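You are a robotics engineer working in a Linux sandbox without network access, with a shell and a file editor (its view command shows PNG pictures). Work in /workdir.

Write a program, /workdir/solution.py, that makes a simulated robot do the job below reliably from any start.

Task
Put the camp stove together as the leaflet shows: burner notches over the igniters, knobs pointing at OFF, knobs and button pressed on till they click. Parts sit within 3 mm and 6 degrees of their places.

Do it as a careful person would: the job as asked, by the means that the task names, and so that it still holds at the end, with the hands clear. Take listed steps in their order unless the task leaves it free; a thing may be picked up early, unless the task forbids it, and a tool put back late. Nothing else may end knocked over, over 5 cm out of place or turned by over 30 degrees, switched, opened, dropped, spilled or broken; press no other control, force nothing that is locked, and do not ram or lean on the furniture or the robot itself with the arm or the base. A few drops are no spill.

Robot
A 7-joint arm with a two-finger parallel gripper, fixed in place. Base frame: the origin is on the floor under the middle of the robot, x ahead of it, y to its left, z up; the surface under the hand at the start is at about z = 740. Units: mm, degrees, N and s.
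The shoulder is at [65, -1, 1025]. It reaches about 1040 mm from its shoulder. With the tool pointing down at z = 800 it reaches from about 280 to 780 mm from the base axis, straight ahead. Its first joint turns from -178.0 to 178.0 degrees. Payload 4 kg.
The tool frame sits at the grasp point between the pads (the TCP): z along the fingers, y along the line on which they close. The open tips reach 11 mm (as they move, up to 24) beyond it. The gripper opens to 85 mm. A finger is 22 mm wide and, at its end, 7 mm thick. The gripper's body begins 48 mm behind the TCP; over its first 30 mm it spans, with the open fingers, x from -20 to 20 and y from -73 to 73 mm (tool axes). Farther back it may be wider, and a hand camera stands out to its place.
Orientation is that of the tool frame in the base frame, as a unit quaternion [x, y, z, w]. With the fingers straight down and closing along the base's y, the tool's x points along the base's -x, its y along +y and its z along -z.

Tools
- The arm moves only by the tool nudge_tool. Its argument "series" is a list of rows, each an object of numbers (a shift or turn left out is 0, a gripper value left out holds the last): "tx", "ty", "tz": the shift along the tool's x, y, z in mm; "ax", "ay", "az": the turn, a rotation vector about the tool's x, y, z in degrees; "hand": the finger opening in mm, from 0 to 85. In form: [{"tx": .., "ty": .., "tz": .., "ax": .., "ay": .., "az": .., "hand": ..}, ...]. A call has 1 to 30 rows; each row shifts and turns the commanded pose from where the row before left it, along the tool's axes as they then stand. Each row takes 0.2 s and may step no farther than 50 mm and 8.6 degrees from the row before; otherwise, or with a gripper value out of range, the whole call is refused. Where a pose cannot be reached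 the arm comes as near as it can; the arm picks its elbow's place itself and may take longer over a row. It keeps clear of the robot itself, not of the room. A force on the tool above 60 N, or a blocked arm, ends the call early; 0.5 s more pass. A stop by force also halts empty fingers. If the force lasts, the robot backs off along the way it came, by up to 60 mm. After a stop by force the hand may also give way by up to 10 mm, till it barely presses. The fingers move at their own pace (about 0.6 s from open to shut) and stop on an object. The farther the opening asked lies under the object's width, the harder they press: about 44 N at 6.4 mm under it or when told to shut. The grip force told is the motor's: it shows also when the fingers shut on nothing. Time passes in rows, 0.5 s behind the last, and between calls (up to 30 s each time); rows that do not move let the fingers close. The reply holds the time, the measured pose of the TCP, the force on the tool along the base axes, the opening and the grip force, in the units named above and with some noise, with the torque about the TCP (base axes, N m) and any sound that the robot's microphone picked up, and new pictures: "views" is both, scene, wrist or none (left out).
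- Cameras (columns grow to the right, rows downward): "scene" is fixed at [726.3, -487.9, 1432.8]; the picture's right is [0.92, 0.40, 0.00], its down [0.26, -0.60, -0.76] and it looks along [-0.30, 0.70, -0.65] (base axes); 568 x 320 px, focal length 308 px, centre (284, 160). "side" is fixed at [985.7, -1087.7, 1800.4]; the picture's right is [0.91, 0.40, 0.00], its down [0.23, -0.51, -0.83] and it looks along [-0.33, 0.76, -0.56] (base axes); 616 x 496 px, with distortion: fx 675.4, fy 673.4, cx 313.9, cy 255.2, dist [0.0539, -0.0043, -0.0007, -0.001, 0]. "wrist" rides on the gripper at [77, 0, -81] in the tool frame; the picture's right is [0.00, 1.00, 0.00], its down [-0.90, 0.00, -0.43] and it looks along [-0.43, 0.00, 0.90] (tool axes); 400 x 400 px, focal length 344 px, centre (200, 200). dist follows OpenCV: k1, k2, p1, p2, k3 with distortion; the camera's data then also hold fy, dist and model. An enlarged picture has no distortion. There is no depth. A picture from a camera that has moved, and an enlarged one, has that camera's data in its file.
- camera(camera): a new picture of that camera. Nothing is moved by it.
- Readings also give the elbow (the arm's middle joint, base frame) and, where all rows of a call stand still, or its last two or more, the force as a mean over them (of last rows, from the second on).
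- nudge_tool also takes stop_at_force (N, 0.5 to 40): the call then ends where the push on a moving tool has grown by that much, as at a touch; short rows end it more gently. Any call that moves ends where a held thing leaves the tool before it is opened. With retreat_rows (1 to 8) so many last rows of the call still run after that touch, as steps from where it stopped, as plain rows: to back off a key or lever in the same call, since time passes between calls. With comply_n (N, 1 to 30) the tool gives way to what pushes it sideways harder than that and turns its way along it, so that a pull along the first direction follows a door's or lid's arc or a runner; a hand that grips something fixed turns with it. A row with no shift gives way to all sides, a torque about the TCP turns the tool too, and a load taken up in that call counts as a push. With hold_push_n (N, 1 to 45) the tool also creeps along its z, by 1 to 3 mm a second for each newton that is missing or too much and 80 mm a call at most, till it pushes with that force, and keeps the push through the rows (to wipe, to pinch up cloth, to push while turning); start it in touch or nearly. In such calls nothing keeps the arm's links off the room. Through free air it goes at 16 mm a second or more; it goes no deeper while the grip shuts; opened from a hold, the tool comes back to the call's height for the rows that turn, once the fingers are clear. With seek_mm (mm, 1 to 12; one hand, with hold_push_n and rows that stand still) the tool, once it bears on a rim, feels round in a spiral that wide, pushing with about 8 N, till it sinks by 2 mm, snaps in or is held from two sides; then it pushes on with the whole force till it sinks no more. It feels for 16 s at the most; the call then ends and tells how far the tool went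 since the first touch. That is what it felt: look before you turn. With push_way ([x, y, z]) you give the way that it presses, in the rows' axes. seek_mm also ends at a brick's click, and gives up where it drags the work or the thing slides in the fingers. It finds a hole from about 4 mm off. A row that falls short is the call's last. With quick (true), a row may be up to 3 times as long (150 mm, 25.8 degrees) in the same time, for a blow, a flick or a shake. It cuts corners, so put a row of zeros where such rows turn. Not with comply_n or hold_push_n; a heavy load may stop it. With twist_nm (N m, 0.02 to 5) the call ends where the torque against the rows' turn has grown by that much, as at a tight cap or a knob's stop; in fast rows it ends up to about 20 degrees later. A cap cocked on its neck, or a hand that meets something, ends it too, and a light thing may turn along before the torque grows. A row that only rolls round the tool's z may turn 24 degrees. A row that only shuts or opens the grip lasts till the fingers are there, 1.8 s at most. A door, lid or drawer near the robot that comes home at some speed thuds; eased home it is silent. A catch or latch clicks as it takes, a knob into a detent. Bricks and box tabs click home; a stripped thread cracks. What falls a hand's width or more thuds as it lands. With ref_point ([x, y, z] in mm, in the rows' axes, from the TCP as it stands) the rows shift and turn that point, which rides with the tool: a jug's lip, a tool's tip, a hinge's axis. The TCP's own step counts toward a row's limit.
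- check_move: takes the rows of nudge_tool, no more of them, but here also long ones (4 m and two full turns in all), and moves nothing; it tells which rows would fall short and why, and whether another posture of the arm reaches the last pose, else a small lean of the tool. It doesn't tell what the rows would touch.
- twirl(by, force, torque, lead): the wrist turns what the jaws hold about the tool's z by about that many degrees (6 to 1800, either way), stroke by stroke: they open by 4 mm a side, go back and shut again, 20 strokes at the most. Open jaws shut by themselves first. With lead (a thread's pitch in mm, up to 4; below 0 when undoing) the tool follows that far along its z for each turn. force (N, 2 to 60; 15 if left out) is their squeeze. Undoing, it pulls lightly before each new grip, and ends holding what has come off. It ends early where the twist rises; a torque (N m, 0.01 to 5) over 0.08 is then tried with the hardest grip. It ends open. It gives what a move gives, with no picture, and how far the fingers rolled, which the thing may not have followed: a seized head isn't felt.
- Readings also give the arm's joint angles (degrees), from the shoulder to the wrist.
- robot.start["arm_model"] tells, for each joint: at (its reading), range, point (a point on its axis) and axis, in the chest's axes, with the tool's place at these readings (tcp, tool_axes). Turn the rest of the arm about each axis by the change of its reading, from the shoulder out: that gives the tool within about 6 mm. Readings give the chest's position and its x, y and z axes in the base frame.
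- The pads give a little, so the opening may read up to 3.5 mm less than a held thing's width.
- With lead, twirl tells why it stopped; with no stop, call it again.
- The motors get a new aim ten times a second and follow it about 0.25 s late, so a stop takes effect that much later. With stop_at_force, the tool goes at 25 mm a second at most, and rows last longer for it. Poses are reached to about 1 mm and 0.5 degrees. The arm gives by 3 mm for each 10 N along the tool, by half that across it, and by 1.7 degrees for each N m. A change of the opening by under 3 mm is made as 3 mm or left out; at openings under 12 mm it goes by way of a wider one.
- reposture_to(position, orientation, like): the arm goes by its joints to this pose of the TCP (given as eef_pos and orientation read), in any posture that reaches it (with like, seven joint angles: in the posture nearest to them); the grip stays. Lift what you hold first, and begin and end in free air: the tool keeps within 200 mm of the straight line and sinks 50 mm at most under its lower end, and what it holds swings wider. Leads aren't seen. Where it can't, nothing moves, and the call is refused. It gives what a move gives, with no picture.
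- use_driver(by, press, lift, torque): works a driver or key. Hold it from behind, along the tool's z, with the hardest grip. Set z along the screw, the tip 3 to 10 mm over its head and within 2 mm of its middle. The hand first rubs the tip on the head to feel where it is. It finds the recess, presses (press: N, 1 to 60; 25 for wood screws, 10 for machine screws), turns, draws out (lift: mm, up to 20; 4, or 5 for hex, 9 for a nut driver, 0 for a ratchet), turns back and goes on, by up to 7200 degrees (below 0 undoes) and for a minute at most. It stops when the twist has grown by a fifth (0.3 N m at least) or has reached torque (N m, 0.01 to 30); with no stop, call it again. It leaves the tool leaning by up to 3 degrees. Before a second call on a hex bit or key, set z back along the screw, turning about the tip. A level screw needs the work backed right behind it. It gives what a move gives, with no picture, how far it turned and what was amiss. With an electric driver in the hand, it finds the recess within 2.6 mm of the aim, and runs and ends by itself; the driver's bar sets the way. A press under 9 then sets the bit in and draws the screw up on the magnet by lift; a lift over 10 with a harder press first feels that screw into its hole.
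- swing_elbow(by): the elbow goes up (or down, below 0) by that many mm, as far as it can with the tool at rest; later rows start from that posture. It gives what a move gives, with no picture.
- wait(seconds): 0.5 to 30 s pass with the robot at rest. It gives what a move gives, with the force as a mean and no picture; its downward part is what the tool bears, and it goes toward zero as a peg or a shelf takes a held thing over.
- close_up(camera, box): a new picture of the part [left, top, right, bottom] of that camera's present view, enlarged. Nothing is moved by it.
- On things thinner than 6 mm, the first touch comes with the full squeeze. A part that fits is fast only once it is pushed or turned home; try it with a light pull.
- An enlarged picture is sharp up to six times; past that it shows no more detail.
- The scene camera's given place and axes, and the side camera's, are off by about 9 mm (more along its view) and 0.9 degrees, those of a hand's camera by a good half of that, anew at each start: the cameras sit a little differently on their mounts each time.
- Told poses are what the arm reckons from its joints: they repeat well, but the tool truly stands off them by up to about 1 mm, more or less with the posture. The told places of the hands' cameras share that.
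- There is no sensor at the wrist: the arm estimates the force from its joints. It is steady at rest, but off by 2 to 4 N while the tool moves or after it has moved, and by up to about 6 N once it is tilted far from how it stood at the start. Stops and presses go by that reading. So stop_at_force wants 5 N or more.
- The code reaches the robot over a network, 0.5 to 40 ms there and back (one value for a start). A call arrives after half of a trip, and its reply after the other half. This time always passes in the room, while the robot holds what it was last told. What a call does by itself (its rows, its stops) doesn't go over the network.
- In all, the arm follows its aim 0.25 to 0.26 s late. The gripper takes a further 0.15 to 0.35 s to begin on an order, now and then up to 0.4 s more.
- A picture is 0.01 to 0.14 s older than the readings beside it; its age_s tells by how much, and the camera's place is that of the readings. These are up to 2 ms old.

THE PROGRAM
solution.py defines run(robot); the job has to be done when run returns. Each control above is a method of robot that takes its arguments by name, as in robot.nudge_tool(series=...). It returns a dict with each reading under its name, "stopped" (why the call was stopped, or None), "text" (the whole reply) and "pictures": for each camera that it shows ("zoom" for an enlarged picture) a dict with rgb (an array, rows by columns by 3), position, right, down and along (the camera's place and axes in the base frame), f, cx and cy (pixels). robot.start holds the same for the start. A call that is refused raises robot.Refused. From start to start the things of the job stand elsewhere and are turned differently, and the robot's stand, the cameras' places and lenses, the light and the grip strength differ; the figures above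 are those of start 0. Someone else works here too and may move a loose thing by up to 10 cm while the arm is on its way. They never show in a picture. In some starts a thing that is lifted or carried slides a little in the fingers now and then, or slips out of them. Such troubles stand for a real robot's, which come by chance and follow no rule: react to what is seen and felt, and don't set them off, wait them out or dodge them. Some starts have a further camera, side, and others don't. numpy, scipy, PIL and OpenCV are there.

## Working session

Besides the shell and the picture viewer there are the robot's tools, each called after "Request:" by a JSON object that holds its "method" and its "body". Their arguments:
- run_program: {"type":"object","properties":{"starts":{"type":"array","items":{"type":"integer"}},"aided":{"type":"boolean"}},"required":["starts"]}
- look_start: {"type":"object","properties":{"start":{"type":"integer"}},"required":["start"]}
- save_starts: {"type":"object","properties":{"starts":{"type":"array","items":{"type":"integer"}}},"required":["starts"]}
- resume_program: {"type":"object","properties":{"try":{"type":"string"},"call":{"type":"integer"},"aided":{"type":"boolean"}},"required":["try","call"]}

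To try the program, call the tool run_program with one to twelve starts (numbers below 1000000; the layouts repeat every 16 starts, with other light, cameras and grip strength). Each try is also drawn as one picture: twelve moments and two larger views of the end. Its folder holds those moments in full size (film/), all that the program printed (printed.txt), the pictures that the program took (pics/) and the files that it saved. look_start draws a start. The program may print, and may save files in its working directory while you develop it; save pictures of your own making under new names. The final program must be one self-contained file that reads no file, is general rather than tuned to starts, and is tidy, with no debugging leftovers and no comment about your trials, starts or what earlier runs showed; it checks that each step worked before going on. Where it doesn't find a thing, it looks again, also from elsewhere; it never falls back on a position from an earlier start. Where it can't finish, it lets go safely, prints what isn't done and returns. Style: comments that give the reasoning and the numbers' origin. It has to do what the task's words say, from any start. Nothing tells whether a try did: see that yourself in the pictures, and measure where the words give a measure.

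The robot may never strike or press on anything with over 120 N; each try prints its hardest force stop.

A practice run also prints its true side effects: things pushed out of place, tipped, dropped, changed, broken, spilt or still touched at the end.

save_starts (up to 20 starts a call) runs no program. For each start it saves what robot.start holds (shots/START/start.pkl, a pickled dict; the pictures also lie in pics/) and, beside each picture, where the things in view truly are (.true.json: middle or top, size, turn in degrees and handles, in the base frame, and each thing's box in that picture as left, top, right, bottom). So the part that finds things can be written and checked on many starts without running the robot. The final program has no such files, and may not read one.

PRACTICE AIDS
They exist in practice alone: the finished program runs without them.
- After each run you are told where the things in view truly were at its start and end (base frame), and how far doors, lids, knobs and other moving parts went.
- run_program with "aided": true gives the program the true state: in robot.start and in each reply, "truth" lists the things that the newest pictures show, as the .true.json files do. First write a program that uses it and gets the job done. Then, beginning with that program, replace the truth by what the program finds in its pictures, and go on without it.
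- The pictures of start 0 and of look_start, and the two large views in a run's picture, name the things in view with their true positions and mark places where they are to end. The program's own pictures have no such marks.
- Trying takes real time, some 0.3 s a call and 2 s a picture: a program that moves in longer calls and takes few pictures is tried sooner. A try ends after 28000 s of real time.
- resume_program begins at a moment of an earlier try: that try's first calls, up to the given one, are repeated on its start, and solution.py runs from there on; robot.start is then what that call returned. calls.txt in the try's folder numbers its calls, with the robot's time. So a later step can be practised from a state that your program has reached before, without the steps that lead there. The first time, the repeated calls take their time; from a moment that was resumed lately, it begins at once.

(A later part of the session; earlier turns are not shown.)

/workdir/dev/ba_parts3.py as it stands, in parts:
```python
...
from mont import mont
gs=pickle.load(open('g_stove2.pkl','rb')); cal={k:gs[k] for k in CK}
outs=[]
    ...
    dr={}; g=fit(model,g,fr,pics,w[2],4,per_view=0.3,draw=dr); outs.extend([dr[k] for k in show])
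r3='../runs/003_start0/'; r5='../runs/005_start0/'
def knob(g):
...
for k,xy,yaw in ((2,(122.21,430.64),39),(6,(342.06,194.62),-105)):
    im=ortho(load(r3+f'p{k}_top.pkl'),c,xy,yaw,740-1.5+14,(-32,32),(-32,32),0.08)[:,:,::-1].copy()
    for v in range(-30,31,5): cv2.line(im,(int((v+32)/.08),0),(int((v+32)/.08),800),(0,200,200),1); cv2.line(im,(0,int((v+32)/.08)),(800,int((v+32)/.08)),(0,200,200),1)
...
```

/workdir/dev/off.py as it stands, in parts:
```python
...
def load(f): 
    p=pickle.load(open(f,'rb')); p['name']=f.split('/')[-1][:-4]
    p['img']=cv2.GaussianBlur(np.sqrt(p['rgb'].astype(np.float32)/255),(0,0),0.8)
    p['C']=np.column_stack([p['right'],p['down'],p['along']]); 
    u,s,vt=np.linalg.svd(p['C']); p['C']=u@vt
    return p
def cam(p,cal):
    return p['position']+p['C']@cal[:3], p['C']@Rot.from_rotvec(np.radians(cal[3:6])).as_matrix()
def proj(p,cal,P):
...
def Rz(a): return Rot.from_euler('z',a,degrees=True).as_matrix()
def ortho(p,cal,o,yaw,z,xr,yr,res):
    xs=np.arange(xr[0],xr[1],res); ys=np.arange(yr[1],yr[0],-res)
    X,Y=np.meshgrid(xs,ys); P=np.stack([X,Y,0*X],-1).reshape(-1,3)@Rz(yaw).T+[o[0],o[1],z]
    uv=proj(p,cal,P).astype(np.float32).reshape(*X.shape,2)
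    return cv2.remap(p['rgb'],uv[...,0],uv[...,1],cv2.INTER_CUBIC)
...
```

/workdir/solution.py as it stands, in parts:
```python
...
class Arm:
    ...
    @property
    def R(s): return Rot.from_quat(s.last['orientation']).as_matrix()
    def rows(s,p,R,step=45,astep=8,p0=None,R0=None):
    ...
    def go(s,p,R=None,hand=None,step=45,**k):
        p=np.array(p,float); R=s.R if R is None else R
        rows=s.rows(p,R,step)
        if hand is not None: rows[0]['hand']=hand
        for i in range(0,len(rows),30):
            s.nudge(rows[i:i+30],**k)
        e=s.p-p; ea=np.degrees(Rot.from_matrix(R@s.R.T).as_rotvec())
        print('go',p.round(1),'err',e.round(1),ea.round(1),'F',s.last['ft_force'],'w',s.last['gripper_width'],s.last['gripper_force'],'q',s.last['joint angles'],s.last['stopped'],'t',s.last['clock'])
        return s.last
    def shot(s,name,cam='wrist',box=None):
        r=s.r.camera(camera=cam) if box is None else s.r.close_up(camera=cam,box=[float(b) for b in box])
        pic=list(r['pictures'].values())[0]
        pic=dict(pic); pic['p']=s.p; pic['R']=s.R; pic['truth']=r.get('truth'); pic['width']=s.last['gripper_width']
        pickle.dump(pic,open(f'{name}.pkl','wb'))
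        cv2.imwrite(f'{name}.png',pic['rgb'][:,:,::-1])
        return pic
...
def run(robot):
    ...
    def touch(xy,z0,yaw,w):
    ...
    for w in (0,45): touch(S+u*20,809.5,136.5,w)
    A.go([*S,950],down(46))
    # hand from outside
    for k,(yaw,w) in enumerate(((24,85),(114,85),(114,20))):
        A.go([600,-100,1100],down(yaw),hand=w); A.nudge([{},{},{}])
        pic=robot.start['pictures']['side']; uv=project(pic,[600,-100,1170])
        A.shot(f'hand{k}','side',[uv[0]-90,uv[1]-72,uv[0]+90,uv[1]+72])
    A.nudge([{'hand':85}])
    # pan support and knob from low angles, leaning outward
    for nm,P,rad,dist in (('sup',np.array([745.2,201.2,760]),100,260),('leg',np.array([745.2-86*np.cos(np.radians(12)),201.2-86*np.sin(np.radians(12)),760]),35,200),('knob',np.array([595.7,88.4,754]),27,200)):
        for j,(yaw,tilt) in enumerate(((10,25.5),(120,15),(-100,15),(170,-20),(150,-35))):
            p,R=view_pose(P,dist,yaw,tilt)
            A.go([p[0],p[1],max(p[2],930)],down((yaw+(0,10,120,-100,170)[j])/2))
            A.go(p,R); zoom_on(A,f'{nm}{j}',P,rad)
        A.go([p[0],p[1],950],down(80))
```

View /tmp/a.png

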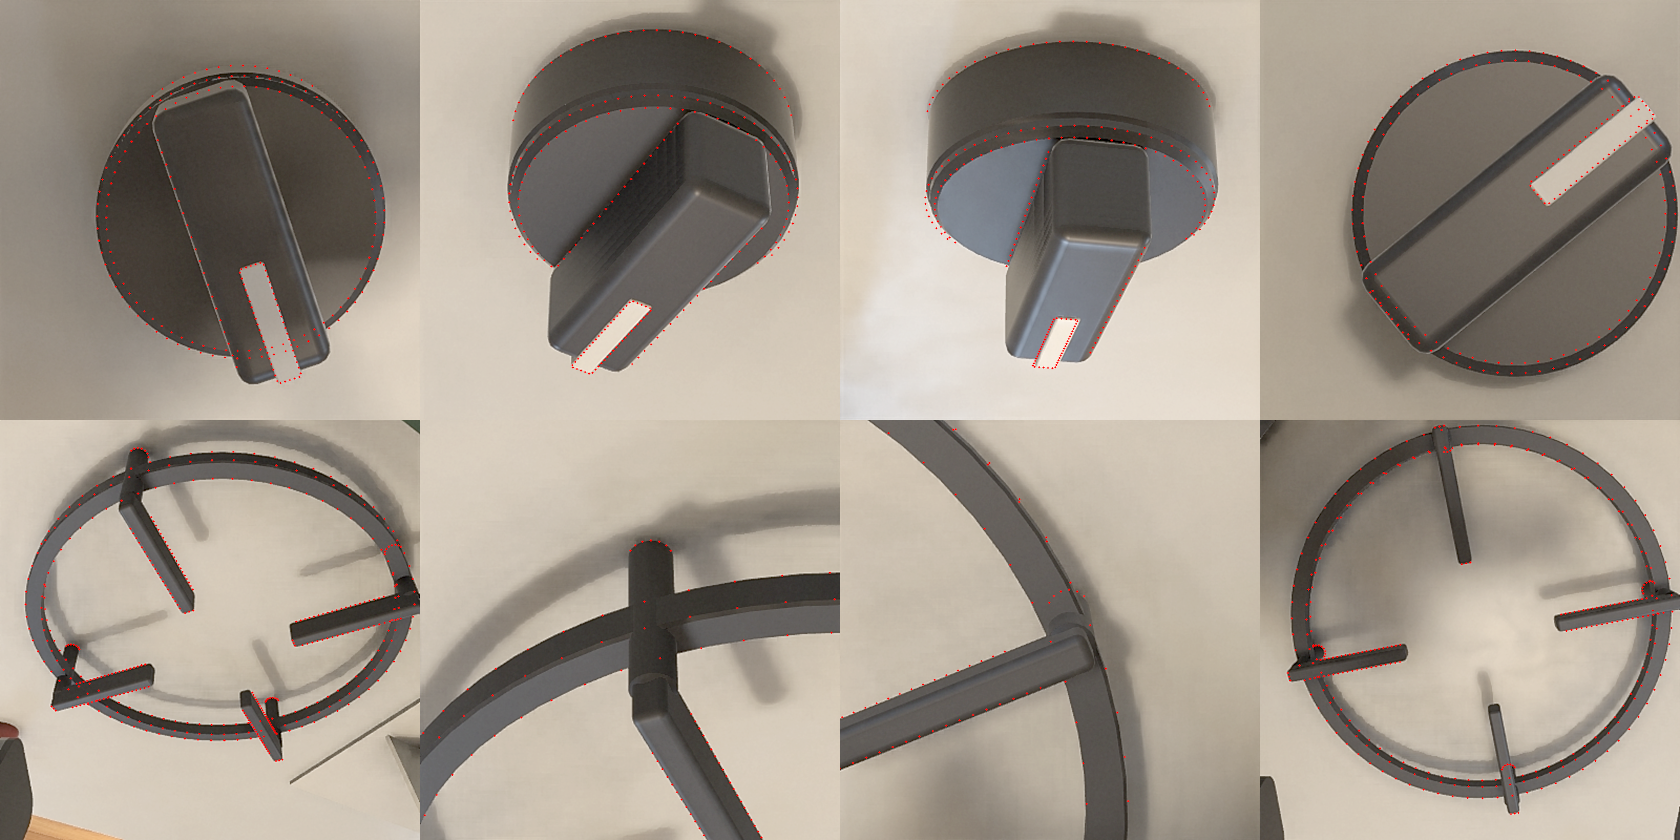

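View /tmp/b.png

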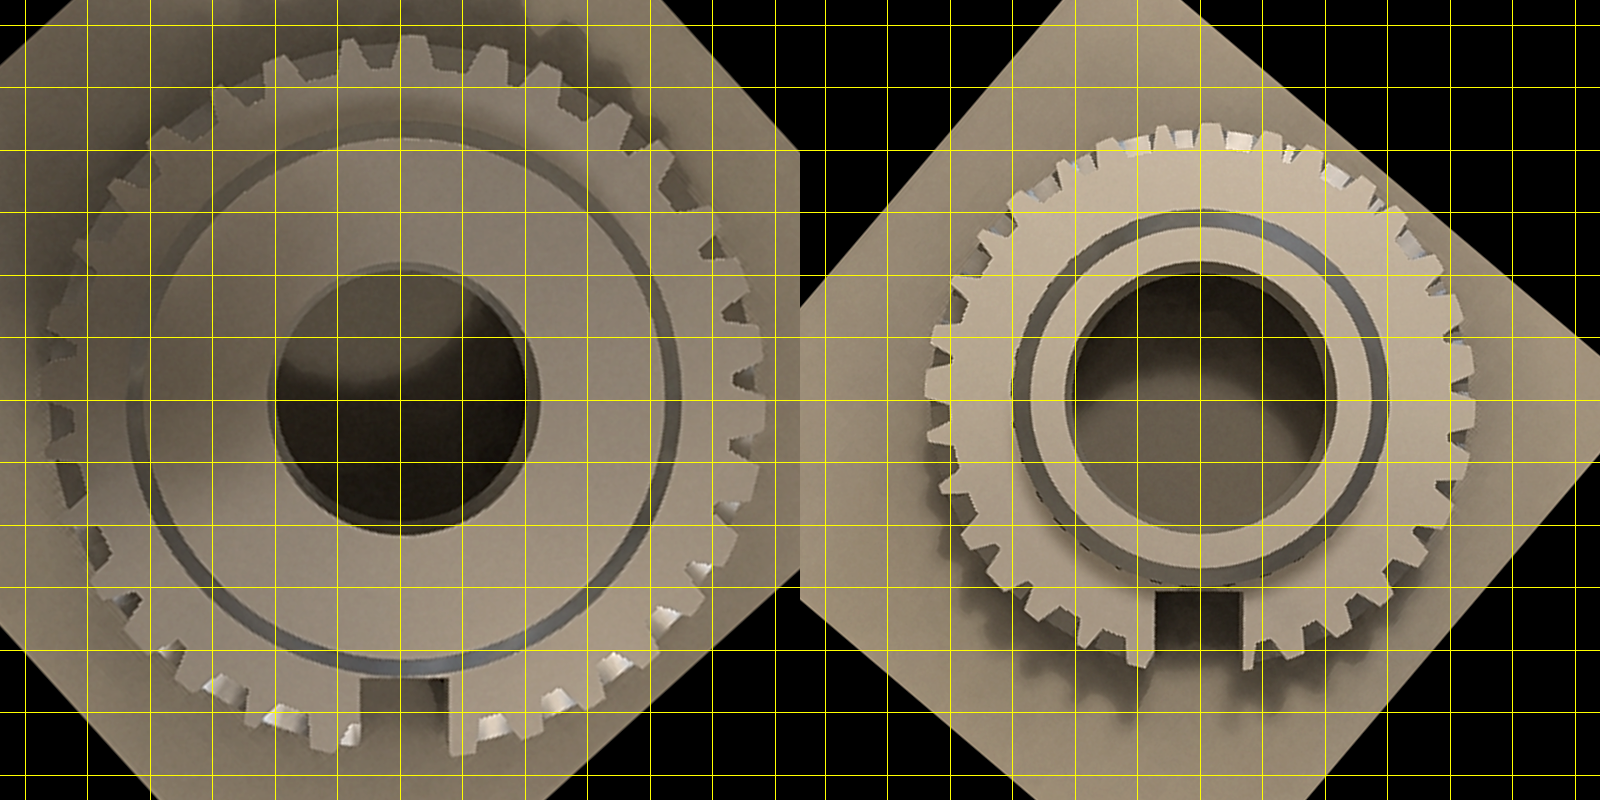

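```bash
cd /workdir/dev; cat > teeth.py <<'EOF'
from off import *
gs=pickle.load(open('g_stove2.pkl','rb')); c=np.array([gs[f'c{i}'] for i in range(6)])
r3='../runs/003_start0/'
def field(im):
    im=cv2.GaussianBlur(np.sqrt(im.astype(np.float32)/255),(0,0),1.5)
    gx=cv2.Sobel(im,-1,1,0)/8; gy=cv2.Sobel(im,-1,0,1)/8
    a,b,d=(gx*gx).sum(2),(gy*gy).sum(2),(gx*gy).sum(2)
    return np.dstack([a-b,2*d])/(a+b+0.006**2)[...,None]
def segscore(F,A,B):
    t=np.linspace(0.15,0.85,5)[:,None,None]; P=A+(B-A)*t; u=((P[...,0]+32)/.08).astype(np.float32); v=((32-P[...,1])/.08).astype(np.float32)
    f=cv2.remap(F,u,v,cv2.INTER_LINEAR); d=B-A; ph=np.arctan2(-d[:,1],d[:,0])+np.pi/2
    return (f[...,0]*np.cos(2*ph)+f[...,1]*np.sin(2*ph)).mean(0)*np.linalg.norm(d,axis=1)
for k,xy,yaw,R,off in ((2,(122.21,430.64),39,29,(0.25,0.1)),(6,(342.06,194.62),-105,22,(0,0.15))):
    F=field(ortho(load(r3+f'p{k}_top.pkl'),c,xy,yaw,740-1.5+14,(-32,32),(-32,32),0.08))
    best=[]
    for N in range(96,170):
      for th0 in np.linspace(0,1,5)[:-1]:
        for q in (0.92,):
            h=np.arcsin(3.55/R); a=-np.pi/2+(np.arange(N)+th0)*2*np.pi/N; a=a[(a>-np.pi/2+h*0.9)&(a<1.5*np.pi-h*0.9)]
            U=np.stack([np.cos(a),np.sin(a)],1); rr=(R*q,R)
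            S=np.array([[segscore(F,U[:-1]*rr[i]+off,U[1:]*rr[j]+off) for j in (0,1)] for i in (0,1)])
            sc=np.zeros(2); path=['0','1']
            for m in range(S.shape[2]):
                t=sc[:,None]+S[:,:,m]; i=t.argmax(0); sc=t.max(0); path=[path[i[0]]+'0',path[i[1]]+'1']
            best.append((sc.max(),N,th0,np.degrees(a[[0,-1]]).round(2),path[sc.argmax()]))
    best.sort(key=lambda b:-b[0])
    for b in best[:4]: print(k,round(b[0],1),*b[1:],len(b[-1]))
p=load('../runs/004_start0/s0.pkl'); print(p['R'].T@p['C'], p['R'].T@(p['position']-p['p']))
A=[];B=[]
for f in glob.glob('../runs/004_start0/[skbw]*.pkl'):
    p=pickle.load(open(f,'rb')); A.append(p['R'].T@p['along']); B.append(p['R'].T@(p['position']-p['p']))
print(np.mean(A,0),np.degrees(np.arctan2(-np.mean(A,0)[0],np.mean(A,0)[2])),np.mean(B,0))
import json
for s in range(16):
    T={}
    for cn in ('scene','side','wrist'):
        for t in json.load(open(f'../shots/{s}/pics/000_{cn}.true.json'))['things']: T[(t['name'],tuple(t['centre']))]=t
    T=list(T.values()); st=T[0]; y=st['yaw']; R=Rz(y); o=np.array(st['centre'])-R@[0,8.5,0]
    if s==8: R=Rz(y+180)
    print(s,' '.join('%s%s'%(t['name'][0]+t['name'].split()[-1][0],(R.T@(np.array(t['centre'])-o))[:2].round().astype(int).tolist()) for t in T[1:]).replace(', ',','),(R.T@(np.array([60,0,0])-o))[:2].round())
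EOF
python3 teeth.py
```

```text
2 122.9 159 0.75 [-81.51 262.64] 110101101011010110111100111001110011100111001110011011111001100011100110001110011000111001100011100110001100011101111001100010100111011100111010110011101 153
2 121.0 162 0.5 [-82.22 262.22] 111101111111101111011110111101111001110011100111001110001100111000110011100011100110001110011000111001100011001111001110111000110111110011100111010111101110 156
2 114.4 163 0.0 [-83.37 263.37] 01101011010110101111011101111011110111100111001110011000011001110001100111000111001100011100110001110011000010111110011100010000101001110111101110101111011101 158
2 113.4 167 0.0 [-83.53 263.53] 011010110101110111101111001111011110111100111001110011100011100110000110011000011100110000110001000011000110001100111100111000110001011111111111001110101111011110 162
6 120.8 169 0.25 [-80.95 259.88] 11001110001100011100111001110011110111100111001111011111011100110110111011100011100011000111001100001100011000110001110011100011000110001110011100111000110000110 161
6 120.8 128 0.75 [-79.45 260.86] 10011001100110011011101110111011101110110101101100011011000110010001100100011001000100011011100100010001101110110001000110 122
6 120.7 161 0.75 [-81.61 260.5 ] 1100011001110001100011001110011100111001110011110111110111011100011101110001110011000111001100011100110001100011101111001100011000111011110111000110001110 154
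6 120.6 161 0.0 [-81.06 261.06] 1100111001110011100111001110011100111001110011100110100110011011011001110001100011000111001100011100110001100011001111001100011000111011110111000110001110 154
[[ 1.39490944e-04 -9.02915143e-01 -4.29818828e-01]
 [ 9.99998542e-01  8.57480123e-04 -1.47676418e-03]
 [ 1.70195384e-03 -4.29817996e-01  9.02913946e-01]] [ 7.64393864e+01 -4.24955639e-02 -8.07851992e+01]
[-4.30177940e-01 -8.45861429e-04  9.02758553e-01] 25.47849734812374 [ 7.68227066e+01  5.58863393e-02 -8.05136918e+01]
0 lb[-485,-190] lh[-274,-206] lc[-181,-219] ps[-335,86] sb[425,-212] sh[49,-227] sc[204,-221] ps[339,53] sk[-301,-72] sk[307,-133] ib[508,-4] [ -25. -563.]
1 lb[-472,-272] lh[-114,-218] lc[-251,-256] ps[-372,-4] sb[391,-222] sh[538,-46] sc[200,-178] ps[366,69] sk[-362,-164] sk[283,-104] ib[525,-202] [ 125. -586.]
2 lb[-450,-248] lh[-226,-251] lc[-262,-98] ps[-429,14] sb[458,-164] sh[228,-185] sc[92,-219] ps[388,99] sk[-305,-182] sk[464,-62] ib[546,-78] [ 100. -565.]
3 lb[-450,-163] lh[-196,-218] lc[-298,-156] ps[-335,99] sb[381,-186] sh[260,-211] sc[-98,-188] ps[334,80] sk[-258,-73] sk[272,-68] ib[540,-66] [  -8. -597.]
4 lb[-512,-165] lh[-202,-233] lc[-356,-82] ps[-397,86] sb[332,-272] sh[162,-292] sc[-2,-237] ps[360,10] sk[-480,-42] sk[325,-150] ib[463,-233] [-151. -663.]
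5 lb[-490,-113] lh[-287,-161] lc[-120,-188] ps[-344,101] sb[440,-186] sh[94,-195] sc[8,-200] ps[378,76] sk[-277,-55] sk[290,-87] ib[436,-52] [ -61. -473.]
6 lb[-424,-238] lh[-107,-211] lc[-425,-91] ps[-400,66] sb[324,-197] sh[68,-181] sc[141,-186] ps[469,57] sk[-257,-134] sk[338,-16] ib[413,-69] [ -84. -582.]
7 lb[-423,-159] lh[-241,-229] lc[-76,-238] ps[-344,41] sb[374,-228] sh[255,-232] sc[81,-207] ps[375,65] sk[-275,-117] sk[294,-117] ib[522,-17] [  54. -642.]
8 lb[-478,-213] lh[-222,-237] lc[-258,-121] ps[-401,29] sb[500,-152] sh[-18,-242] sc[89,-226] ps[419,82] sk[-342,-143] sk[297,-97] ib[403,-163] [  31. -668.]
9 lb[-514,-201] lh[-293,-165] lc[-286,-64] ps[-340,110] sb[402,-183] sh[-88,-191] sc[506,-56] ps[395,95] sk[-435,-96] sk[254,-86] ib[309,-146] [ -79. -647.]
10 lb[-484,-216] lh[-298,-271] lc[-308,-149] ps[-412,77] sb[401,-234] sh[232,-237] sc[75,-200] ps[354,38] sk[-393,-73] sk[327,-102] ib[512,-95] [-121. -576.]
11 lb[-480,-209] lh[-125,-199] lc[-253,-198] ps[-370,74] sb[424,-245] sh[-5,-260] sc[184,-241] ps[384,9] sk[-276,-83] sk[248,-222] ib[500,-139] [  79. -678.]
12 lb[-490,-160] lh[-272,-125] lc[18,-219] ps[-368,80] sb[367,-173] sh[213,-209] sc[261,-119] ps[353,74] sk[-358,-135] sk[410,-71] ib[463,-65] [  62. -609.]
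13 lb[-464,-195] lh[-218,-209] lc[-40,-186] ps[-336,80] sb[501,-172] sh[252,-81] sc[139,-217] ps[333,83] sk[-323,-76] sk[331,-65] ib[544,21] [  92. -648.]
14 lb[-505,-111] lh[-309,-113] lc[-181,-201] ps[-370,138] sb[384,-254] sh[122,-211] sc[-6,-210] ps[379,62] sk[-298,-29] sk[332,-106] ib[522,-167] [ -23. -538.]
15 lb[-471,-201] lh[-29,-222] lc[-208,-237] ps[-387,24] sb[427,-198] sh[54,-228] sc[288,-131] ps[421,60] sk[-288,-126] sk[296,-52] ib[413,-58] [ -12. -686.]
```

```bash
mkdir -p /workdir/src; cd /workdir/src; cat > 1_shapes.py <<'EOF'
"""Put the camp stove together in the order of its leaflet.

Drip bowls, burner heads, flame caps, pan supports, knobs, igniter button.

Everything is found by laying edge models of the stove and its parts over pictures of the
hand camera. A held part and its seat are measured from one and the same pose just above
the seat, so that errors of the arm and of the camera's mount cancel. Each part is felt
home by force and looked at again before the next one is fetched.

Units are mm, degrees, N and s. Poses are 4 x 4 matrices in the robot's base frame.
"""
import functools
import itertools

import cv2
import numpy as np
from scipy.spatial.transform import Rotation


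class Trouble(Exception):
    """A step did not work out; the message says what was seen or felt."""


# ---------------------------------------------------------------------------- geometry

UP = np.array([0.0, 0.0, 1.0])
inv = np.linalg.inv
norm = np.linalg.norm


def frame(place=(0, 0, 0), turn=(0, 0, 0)):
    """A pose from a place and a rotation vector."""
    pose = np.eye(4)
    pose[:3, :3] = cv2.Rodrigues(np.radians(np.asarray(turn, float)))[0]
    pose[:3, 3] = place
    return pose


def level(place=(0, 0, 0), yaw=0.0):
    return frame(place, (0, 0, yaw))


def pointing_down(place, yaw, tilt=0.0):
    """A tool pose with x towards yaw; a tilt swings the fingers to the camera's side."""
    return level(place, yaw) @ np.diag([1.0, -1, -1, 1]) @ frame(turn=(0, tilt, 0))


def shifted(pose, by):
    return frame(by) @ pose


def carry(pose, points):
    """Points of a pose's own frame, in the frame that the pose is given in."""
    return np.asarray(points, float) @ pose[:3, :3].T + pose[:3, 3]


def turn_of(pose):
    return np.degrees(Rotation.from_matrix(pose[:3, :3]).as_rotvec())


def azimuth(vector):
    return np.degrees(np.arctan2(vector[1], vector[0]))


def yaw_of(pose):
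    return azimuth(pose[:, 0])


def tilt_of(pose):
    return np.degrees(np.arccos(np.clip(pose[2, 2], -1, 1)))


def wrap(angle, period=360.0):
    return (angle + period / 2) % period - period / 2


def steps(span, step):
    """Offsets from -span to span that include zero."""
    count = int(round(span / step))
    return np.arange(-count, count + 1) * step


def grid(*axes):
    return np.array(list(itertools.product(*axes)), float)


# ------------------------------------------------------------------------------ shapes

# An edge shows from everywhere, only where its outer side faces the eye (the foot of a
# wall), or only where it faces away (a rounded edge, which is sharp as an outline alone).
ALWAYS, FACING, AWAY = 0, 1, -1


class Shape:
    """The edges that a thing shows, and upright tubes and boxes that fill its body."""

    def __init__(self, spacing=1.5):
        self.spacing = spacing
        self.points = np.zeros((0, 3))
        self.tangents = np.zeros((0, 3))
        self.sides = np.zeros(0)
        self.tubes = []
        self.boxes = []

    def _add(self, points, tangents, side):
        self.points = np.vstack([self.points, points])
        self.tangents = np.vstack([self.tangents, tangents])
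        self.sides = np.append(self.sides, np.full(len(points), side))

    def circle(self, radius, z, side=ALWAYS, at=(0, 0), count=None):
        count = count or max(16, int(2 * np.pi * radius / self.spacing))
        angle = (np.arange(count) + 0.5) * 2 * np.pi / count
        cos, sin = np.cos(angle), np.sin(angle)
        points = np.column_stack([at[0] + radius * cos, at[1] + radius * sin, 0 * cos + z])
        self._add(points, np.column_stack([-sin, cos, 0 * cos]), side)

    def line(self, start, end, side=ALWAYS, spacing=None):
        """A straight edge; its outer side is on the right, seen from above."""
        start, way = np.array(start, float), np.subtract(end, start)
        count = max(2, int(norm(way) / (spacing or self.spacing)))
        along = (np.arange(count)[:, None] + 0.5) / count
        self._add(start + along * way, np.tile(way / norm(way), (count, 1)), side)

    def rectangle(self, x0, x1, half, z, side=ALWAYS, yaw=0.0, corner=0.0, spacing=None):
        """A level rectangle along x, turned by yaw, without its rounded corners."""
        corners = carry(level(yaw=yaw),
                        [(x0, -half, z), (x1, -half, z), (x1, half, z), (x0, half, z)])
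        for start, end in zip(corners, np.roll(corners, -1, 0)):
            cut = corner * (end - start) / norm(end - start)
            self.line(start + cut, end - cut, side, spacing)

    def tube(self, inner, outer, z0, z1, at=(0, 0)):
        self.tubes.append((np.array(at, float), inner, outer, z0, z1))

    def box(self, low, high, yaw=0.0):
        pose = level(yaw=yaw) @ frame(np.add(low, high) / 2)
        self.boxes.append((inv(pose), np.abs(np.subtract(high, low)) / 2))

    def hides(self, eye, points):
        """Which of the points lie behind or in the body, seen from eye."""
        skin = 0.2  # keeps an edge from being hidden by the very body it lies on
        hidden = np.zeros(len(points), bool)
        ray = eye - points + 1e-9
        for at, inner, outer, z0, z1 in self.tubes:
            ends = (np.array([[z0 + skin], [z1 - skin]]) - points[:, 2]) / ray[:, 2]
            first, last = np.clip(np.sort(ends, 0), 0, 1)
            start, way = points[:, :2] - at, ray[:, :2]
            nearest = np.clip(-(start * way).sum(1) / (way * way).sum(1), first, last)
            radii = [norm(start + t[:, None] * way, axis=1) for t in (nearest, first, last)]
            hidden |= ((last > first) & (radii[0] < outer - skin)
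                       & (np.maximum(radii[1], radii[2]) > inner + skin))
        for into, half in self.boxes:
            start, way = carry(into, points), ray @ into[:3, :3].T
            ends = np.sort([(skin - half - start) / way, (half - skin - start) / way], 0)
            hidden |= np.maximum(ends[0].max(1), 0) < np.minimum(ends[1].min(1), 1)
        return hidden

    def distance(self, points):
        """The least distance of the points from the body; below zero inside it."""
        excesses = [np.abs(carry(into, points)) - half for into, half in self.boxes]
        for at, inner, outer, z0, z1 in self.tubes:
            radius, z = norm(points[:, :2] - at, axis=1), points[:, 2]
            beside = np.maximum(radius - outer, inner - radius) if inner else radius - outer
            excesses.append(np.column_stack([beside, np.maximum(z - z1, z0 - z)]))
        return min((norm(np.maximum(e, 0), axis=1) + np.minimum(e.max(1), 0)).min()
                   for e in excesses)


# The kit's dimensions were triangulated with the hand camera, to about 0.2 mm. A thing's
# origin is the middle of its underside. The stove's x runs along its front towards the
# small burner and its y to its back, which is where the OFF marks lie from the stems.
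STOVE_HALF = np.array([210.0, 135.0])
STOVE_TOP = 70.0
STEM_FOOT, STEM_TOP = 73.0, 83.5
LARGE, SMALL = (-103.0, 35.0), (103.0, 35.0)
LEFT_STEM, MIDDLE_STEM, RIGHT_STEM = (-103.0, -98.0), (0.0, -98.0), (103.0, -98.0)
LEG_RADIUS = 86.0
DIAGONALS = (45, 135, 225, 315)


def stove_shape():
    shape = Shape(3.0)
    shape.rectangle(-STOVE_HALF[0], STOVE_HALF[0], STOVE_HALF[1], STOVE_TOP, spacing=7)
    shape.box((*-STOVE_HALF, 0), (*STOVE_HALF, STOVE_TOP))
    shape.box((-7, 135, 20), (7, 152, 50))  # gas inlet
    for burner, well, pedestal in ((LARGE, 60.1, 22.0), (SMALL, 50.1, 15.0)):
        shape.circle(well, STOVE_TOP, at=burner)
        shape.circle(pedestal, STOVE_TOP, at=burner, count=48)
        shape.circle(8.25, 81.3, at=burner, count=24)  # the jet and its chamfer
        shape.circle(10.0, 79.4, at=burner, count=24)
        shape.tube(0, 10.0, STOVE_TOP, 79.4, burner)
        shape.tube(0, 8.25, 79.0, 81.3, burner)
        igniter = (burner[0], burner[1] - pedestal - 4)
        shape.circle(2.25, 77.3, at=igniter, count=8)
        for yaw in DIAGONALS:
            socket = burner + level(yaw=yaw)[:2, 0] * LEG_RADIUS
            shape.circle(8.45, 77.0, at=socket, count=24)
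            shape.circle(8.45, STOVE_TOP, FACING, at=socket, count=24)
            shape.circle(4.75, 77.0, at=socket)
            shape.tube(4.75, 8.45, STOVE_TOP, 77.0, socket)
    for stem in (LEFT_STEM, MIDDLE_STEM, RIGHT_STEM):
        shape.circle(7.85, STEM_FOOT, at=stem, count=36)
        shape.circle(2.3, STEM_TOP, at=stem, count=12)
        shape.circle(3.5, STEM_FOOT, FACING, at=stem)
        shape.tube(0, 3.5, STEM_FOOT, STEM_TOP - 1.2, stem)
    return shape


def bowl_shape(rim, hole):
    """A floor with a hole, a cone, a flat flange and an upright lip 2.5 mm thick."""
    shape = Shape(3.0)
    for radius, z in ((rim, 26.7), (rim - 2.5, 26.7), (rim - 11.5, 18.7), (rim - 16.6, 2.7),
                      (hole, 2.7)):
        shape.circle(radius, z)
    shape.circle(rim - 2.5, 18.9, AWAY)
    shape.tube(rim - 2.5, rim, 16.5, 26.7)
    shape.tube(rim - 11.5, rim, 16.5, 18.7)
    shape.tube(rim - 14, rim - 10, 2.7, 11)
    shape.tube(hole, rim - 14, 0, 2.7)
    return shape


def head_shape(radius):
    """A toothed ring with a chamfered boss; the notch, 7.1 mm wide, lies towards -y."""
    shape, boss, half = Shape(), radius - 7.25, 3.55
    shape.circle(radius, 0, FACING)
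    shape.circle(boss, 14, FACING)
    shape.circle(boss, 18.5)
    shape.circle(boss - 1.5, 20)
    shape.circle(10.6, 20)
    back, mouth = -radius + 6.8, -np.sqrt(radius ** 2 - half ** 2)
    for x in (-half, half):
        shape.line((x, back, 14), (x, mouth, 14), spacing=0.3)
    shape.line((-half, back, 14), (half, back, 14), spacing=0.6)
    shape.tube(10.6, boss, 0, 18.5)
    shape.tube(10.6, boss - 1.5, 18, 20)
    shape.tube(10.6, radius, 0, 14)
    return shape


def puck_shape(radius, height, chamfer):
    """A flame cap or the button: a cylinder with a chamfered top."""
    shape = Shape(radius / 16)
    shape.circle(radius, 0, FACING)
    shape.circle(radius, height - chamfer)
    shape.circle(radius - chamfer, height)
    shape.tube(0, radius, 0, height - chamfer)
    shape.tube(0, radius - chamfer, 0, height)
    return shape


def support_shape():
    """A ring on four legs, each with a prong on top that points inwards."""
    shape = Shape(4.0)
    shape.circle(89.4, 22.5)
    shape.circle(82.4, 22.5)
    shape.circle(89.4, 16, FACING)
    shape.circle(82.4, 16, AWAY)
    shape.tube(82.4, 89.4, 16, 22.5)
    for yaw in DIAGONALS:
        leg = level(yaw=yaw)[:2, 0] * LEG_RADIUS
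        shape.rectangle(34.3, 88.6, 2.75, 40.2, AWAY, yaw, 1.0, spacing=1.5)
        shape.rectangle(34.3, 81.0, 2.75, 30.6, FACING, yaw, 1.0, spacing=1.5)
        shape.circle(3.9, 1.2, FACING, at=leg)
        shape.box((34.3, -2.75, 30.6), (88.6, 2.75, 40.2), yaw)
        shape.tube(0, 3.9, 1.2, 32, leg)
    return shape


def knob_shape():
    """A disc with a bar across it; the white pointer on the bar lies towards +y."""
    shape = Shape(1.2)
    shape.circle(18.8, 0.2, FACING)
    shape.circle(18.6, 12.4)
    shape.circle(17.4, 13.5)
    shape.rectangle(-17.6, 17.6, 5.75, 26.3, AWAY, 90, 2.0)
    shape.rectangle(3.1, 18.1, 1.5, 27.5, ALWAYS, 90, 0.2, spacing=0.6)
    shape.tube(0, 18.6, 0, 12.4)
    shape.tube(0, 17.4, 12, 13.5)
    shape.box((-5.75, -17.6, 13), (5.75, 17.6, 26.3))
    return shape


STOVE = stove_shape()

# The hand camera as the robot tells it; its true mount is measured at the start.
CAMERA_TILT = 25.48
CAMERA = frame((76.8, 0, -80.5), (0, -CAMERA_TILT, 0)) @ level(yaw=90)
PAD_HALF = 11.0


def tip_depth(opening):
    """How far the fingertips reach beyond the TCP, as felt by touching a table."""
    return np.interp(opening, (0, 12, 25, 45, 60, 70, 85), (23.4, 24, 23.4, 21.1, 18.5, 16, 10.7))


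@functools.lru_cache(None)
def hand_shape(opening):
    """Boxes round fingers, links, camera and wrist; its points cover their undersides."""
    shape, half, tip = Shape(), opening / 2, tip_depth(opening)
    blocks = [((-20, -73, -110), (20, 73, -52)), ((-58, -18, -120), (-35, 18, -80)),
              ((-48, -48, -360), (48, 48, -95))]
    for side in (-1, 1):
        blocks += [((-PAD_HALF, side * half, tip - 16), (PAD_HALF, side * (half + 7.5), tip)),
                   ((-12, side * half, tip - 40), (12, side * (half + 12), tip - 16)),
                   ((-20, side * half, -52), (20, side * (half + 31), tip - 38))]
    for low, high in blocks:
        shape.box(low, high)
    blocks += [((60, -22, -110), (102, 22, -76)), ((40, -45, -175), (92, 45, -120))]
    for low, high in blocks:
        xs, ys = (np.linspace(a, b, int(abs(b - a) / 11) + 2) for a, b in zip(low[:2], high[:2]))
        shape.points = np.vstack([shape.points, grid(xs, ys, high[2:]),
                                  grid(*zip(low[:2], high[:2]), low[2:])])
    return shape


class Kind:
    """What is known of one sort of part.

    shape, radius, height: its model and its outer size.
    rings: the (radius, z) of the circles by which it is spotted from afar.
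    period: the turn after which it looks the same again; 0 for a round part.
    look: 'dark', 'red' or 'metal'.
    width, band: the thickness that the fingers take, and between which heights.
    offset: how far from the part's axis that lies (a lip or a ring), else 0.
    yaws: the directions of the tool's x, in the part's frame, that it can be held with.
    seat_z: the height of its underside when it is home; lead: how far above that it first
    meets the stove; clicks: whether it has to be pressed on.
    """

    def __init__(self, name, shape, radius, height, rings, period, look, width, band, offset,
                 yaws, seat_z, lead, clicks=False):
        self.name, self.shape, self.radius, self.height = name, shape, radius, height
        self.rings, self.period, self.look = rings, period, look
        self.width, self.band, self.offset, self.yaws = width, band, offset, yaws
        self.seat_z, self.lead, self.clicks = seat_z, lead, clicks


ALL_ROUND = range(0, 360, 15)


def bowl_kind(name, rim, hole):
    # The flange's underside, 16.5 mm up, comes to lie on the stove's top.
    return Kind(name, bowl_shape(rim, hole), rim, 26.7,
                [(rim - 1.2, 27), (rim - 11.5, 20), (rim - 16.6, 3), (hole, 3)], 0, 'metal',
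                2.5, (20.0, 26.7), rim - 1.25, ALL_ROUND, STOVE_TOP - 16.5, 28)


def head_kind(name, radius):
    # The notch stays within 55 degrees of the camera's side: in view, and off the pads.
    return Kind(name, head_shape(radius), radius, 20,
                [(radius - 1, 14), (radius - 8, 20), (10.6, 20)], 360, 'metal',
                2 * radius, (2.5, 14), 0, range(-145, -34, 10), STOVE_TOP, 11.3)


def cap_kind(name, radius):
    # Its recess goes over the head's boss, 6 mm high.
    return Kind(name, puck_shape(radius, 11, 1.5), radius, 11, [(radius, 10)], 0, 'dark',
                2 * radius, (1.5, 9.5), 0, ALL_ROUND, STOVE_TOP + 14, 6)


LARGE_BOWL = bowl_kind('large drip bowl', 67.3, 32.9)
SMALL_BOWL = bowl_kind('small drip bowl', 57.3, 25.9)
LARGE_HEAD = head_kind('large burner head', 29.0)
SMALL_HEAD = head_kind('small burner head', 22.0)
LARGE_CAP = cap_kind('large flame cap', 29.5)
SMALL_CAP = cap_kind('small flame cap', 22.5)
# The ring is held at least 15 degrees off a leg, so that the pads clear the prong.
SUPPORT = Kind('pan support', support_shape(), 90, 41, [(89.4, 20), (82.4, 20)], 90, 'dark',
               7.0, (9.0, 22.5), 85.9, [a for a in ALL_ROUND if a % 90 != 45], STOVE_TOP, 7)
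KNOB = Kind('knob', knob_shape(), 18.8, 27.5, [(18.6, 10)], 360, 'dark',
            11.5, (15.0, 26.3), 0, (90, 270), STEM_FOOT, STEM_TOP - STEM_FOOT, clicks=True)
BUTTON = Kind('igniter button', puck_shape(10, 18, 2), 10, 18, [(10, 14)], 0, 'red',
              20.0, (3.0, 16), 0, ALL_ROUND, STEM_FOOT, STEM_TOP - STEM_FOOT, clicks=True)

# The leaflet's steps 2 to 7. Every part goes on unturned in the stove's frame, which puts
# the notches over the igniters, the legs into the sockets and the pointers at OFF.
STEPS = [(LARGE_BOWL, LARGE), (SMALL_BOWL, SMALL), (LARGE_HEAD, LARGE), (SMALL_HEAD, SMALL),
         (LARGE_CAP, LARGE), (SMALL_CAP, SMALL), (SUPPORT, LARGE), (SUPPORT, SMALL),
         (KNOB, LEFT_STEM), (KNOB, RIGHT_STEM), (BUTTON, MIDDLE_STEM)]
EOF
cat > 2_vision.py <<'EOF'


# ------------------------------------------------------------------------------ vision

def sample(image, pixels):
    """The image's values at an array of (column, row) pairs with two leading axes."""
    pixels = np.clip(pixels, -1e4, 1e4).astype(np.float32)
    return cv2.remap(image, pixels[..., 0], pixels[..., 1], cv2.INTER_LINEAR)


def edge_field(image, valid=None):
    """Thinned edges as (cos, sin) of twice their normal's angle, and the grain's slope.

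    Doubling the angle makes the sense of the contrast irrelevant, and an edge counts
    about one as soon as it stands out of the grain, so that light hardly matters.
    """
    dx, dy = cv2.Sobel(image, -1, 1, 0) / 8, cv2.Sobel(image, -1, 0, 1) / 8
    xx, yy, xy = (dx * dx).sum(2), (dy * dy).sum(2), (dx * dy).sum(2)
    slope = np.sqrt(xx + yy)
    valid = np.ones(slope.shape, bool) if valid is None else valid
    grain = max(0.0015, float(np.median(slope[valid]))) if valid.any() else 1.0
    angle = 0.5 * np.arctan2(2 * xy, xx - yy)
    across = np.dstack([np.cos(angle), np.sin(angle)])
    pixels = np.dstack(np.meshgrid(np.arange(slope.shape[1]), np.arange(slope.shape[0])))
    ridge = valid & (slope >= sample(slope, pixels + across))
    ridge &= slope > sample(slope, pixels - across)
    weight = ridge / (xx + yy + (3 * grain) ** 2)
    return (np.dstack([xx - yy, 2 * xy]) * weight[..., None]).astype(np.float32), grain


def spread(field, sigma):
    """An edge field widened to sigma pixels, with a lone edge still counting one."""
    wide = cv2.GaussianBlur(field, (0, 0), sigma) * np.float32(np.sqrt(2 * np.pi) * sigma)
    return wide / np.maximum(1, norm(wide, axis=2, keepdims=True))


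class Picture:
    """One picture with its camera. mount corrects the told camera; opening is the hand's."""

    def __init__(self, data, mount=np.eye(4), opening=None):
        self.rgb = np.ascontiguousarray(data['rgb'])
        axes = np.column_stack([data['right'], data['down'], data['along']])
        self.told = frame(data['position'], np.degrees(Rotation.from_matrix(axes).as_rotvec()))
        self.mount = mount
        self.focal = data['f']
        self.middle = np.array([data['cx'], data['cy']]) - 0.5
        self.size = np.array(self.rgb.shape[1::-1])
        # The square root evens out the contrast of edges in the light and in the shade.
        self.image = cv2.GaussianBlur(np.sqrt(self.rgb.astype(np.float32) / 255), (0, 0), 0.8)
        self.field, self.grain = edge_field(self.image)
        self.tool = self.told @ inv(CAMERA)
        self.hand = [] if opening is None else [(hand_shape(round(opening)), self.tool)]

    @property
    def camera(self):
        return self.told @ self.mount

    def project(self, points, camera=None):
        """Pixels of points. The side camera's slight distortion is left out."""
        seen = carry(inv(self.camera if camera is None else camera), points)
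        return seen[..., :2] / np.maximum(seen[..., 2:], 1.0) * self.focal + self.middle

    def inside(self, pixels):
        return ((pixels > 3) & (pixels < self.size - 4)).all(-1)

    def scale(self, points):
        """Pixels per mm at the points."""
        return self.focal / np.median(carry(inv(self.camera), points)[..., 2])

    def ground(self, z):
        """Where the picture's middle lies on the level z."""
        eye, along = self.camera[:3, 3], self.camera[:3, 2]
        return eye + along * (z - eye[2]) / along[2]

    def unhidden(self, points, bodies):
        eye, clear = self.camera[:3, 3], self.inside(self.project(points))
        for shape, pose in list(bodies) + self.hand:
            into = inv(pose)
            clear[clear] = ~shape.hides(carry(into, eye), carry(into, points[clear]))
        return clear

    def edges(self, shape, pose, bodies):
        """The shape's edge points that show here: which they are, and their normals."""
        points, tangents = carry(pose, shape.points), shape.tangents @ pose[:3, :3].T
        outward = np.cross(tangents, pose[:3, 2])
        facing = (outward * (self.camera[:3, 3] - points)).sum(1)
        which = np.flatnonzero(shape.sides * facing >= 0)
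        which = which[self.unhidden(points[which], [(shape, pose)] + list(bodies))]
        way = self.project(points[which] + 0.1 * tangents[which]) - self.project(points[which])
        return which, way[:, ::-1] * [1, -1] / (norm(way, axis=1, keepdims=True) + 1e-12)

    def nearest_edges(self, pixels, normals, window):
        """How far along each normal, within window pixels, an edge lies; nan if none."""
        offsets = steps(window + 1.5, 0.5)
        lines = pixels[:, None] + offsets[:, None] * normals[:, None]
        beside = 1.2 * normals[:, None, ::-1] * [1, -1]
        left, middle, right = (sample(self.image, lines + k * beside) for k in (-1, 0, 1))
        profile = (left + middle + right) / 3
        slope = norm(profile[:, 2:] - profile[:, :-2], axis=2)
        before, here, after = slope[:, :-2], slope[:, 1:-1], slope[:, 2:]
        askew = norm(right - left, axis=2)[:, 2:-2] / 2.4
        offsets = offsets[2:-2]
        peak = (here >= before) & (here > after) & (here > 2 * self.grain) & (askew < 0.6 * here)
        merit = peak * np.minimum(here, 12 * self.grain) * np.exp(-(offsets / window) ** 2)
        best = np.arange(len(pixels)), merit.argmax(1)
        bend = np.minimum(before[best] - 2 * here[best] + after[best], -1e-9)
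        found = offsets[best[1]] + 0.25 * (before[best] - after[best]) / bend
        return np.where(merit[best] > 0, found, np.nan)

    def from_above(self, image, centre, half, z, cell):
        """An image laid on the level z round centre: the map, its points, where it holds."""
        xs, ys = np.meshgrid(centre[0] + steps(half, cell), centre[1] + steps(half, cell))
        points = np.dstack([xs, ys, 0 * xs + z])
        pixels = self.project(points)
        return sample(image, pixels), points, self.inside(pixels)


def rank_poses(shape, guesses, shifts, picture, bodies, tolerance):
    """(score, pose) with the best of the shifts for each guess, best first.

    The score is the share of the shown edges that have a like edge within tolerance mm.
    """
    field = spread(picture.field, max(0.8, tolerance * picture.scale(guesses[0][None, :3, 3])))
    ranked = []
    for guess in guesses:
        which, normals = picture.edges(shape, guess, bodies)
        if len(which) < 12:
            continue
        some = slice(None, None, 1 + len(which) // 500)
        points, (nx, ny) = carry(guess, shape.points[which[some]]), normals[some].T
        found = sample(field, picture.project(points + shifts[:, None]))
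        scores = (found[..., 0] * (nx * nx - ny * ny) + found[..., 1] * 2 * nx * ny).mean(1)
        ranked.append((scores.max(), shifted(guess, shifts[scores.argmax()])))
    return sorted(ranked, key=lambda entry: -entry[0])


class Fit:
    """A fitted pose, the share of the edges that were found, and the pose's spread."""

    def __init__(self, pose, quality=0.0, spread=np.full(6, np.inf)):
        self.pose, self.quality, self.spread = pose, quality, spread


# What the task tells of the hand camera's mount: off by about 5 mm and 0.5 degrees.
MOUNT_DOUBT = (5, 5, 5, 0.5, 0.5, 0.5)


def refine(shape, pose, pictures, bodies, doubt, windows=(1.0, 0.6, 0.35, 0.35), expected=None,
           axes=np.eye(4), mount_too=False):
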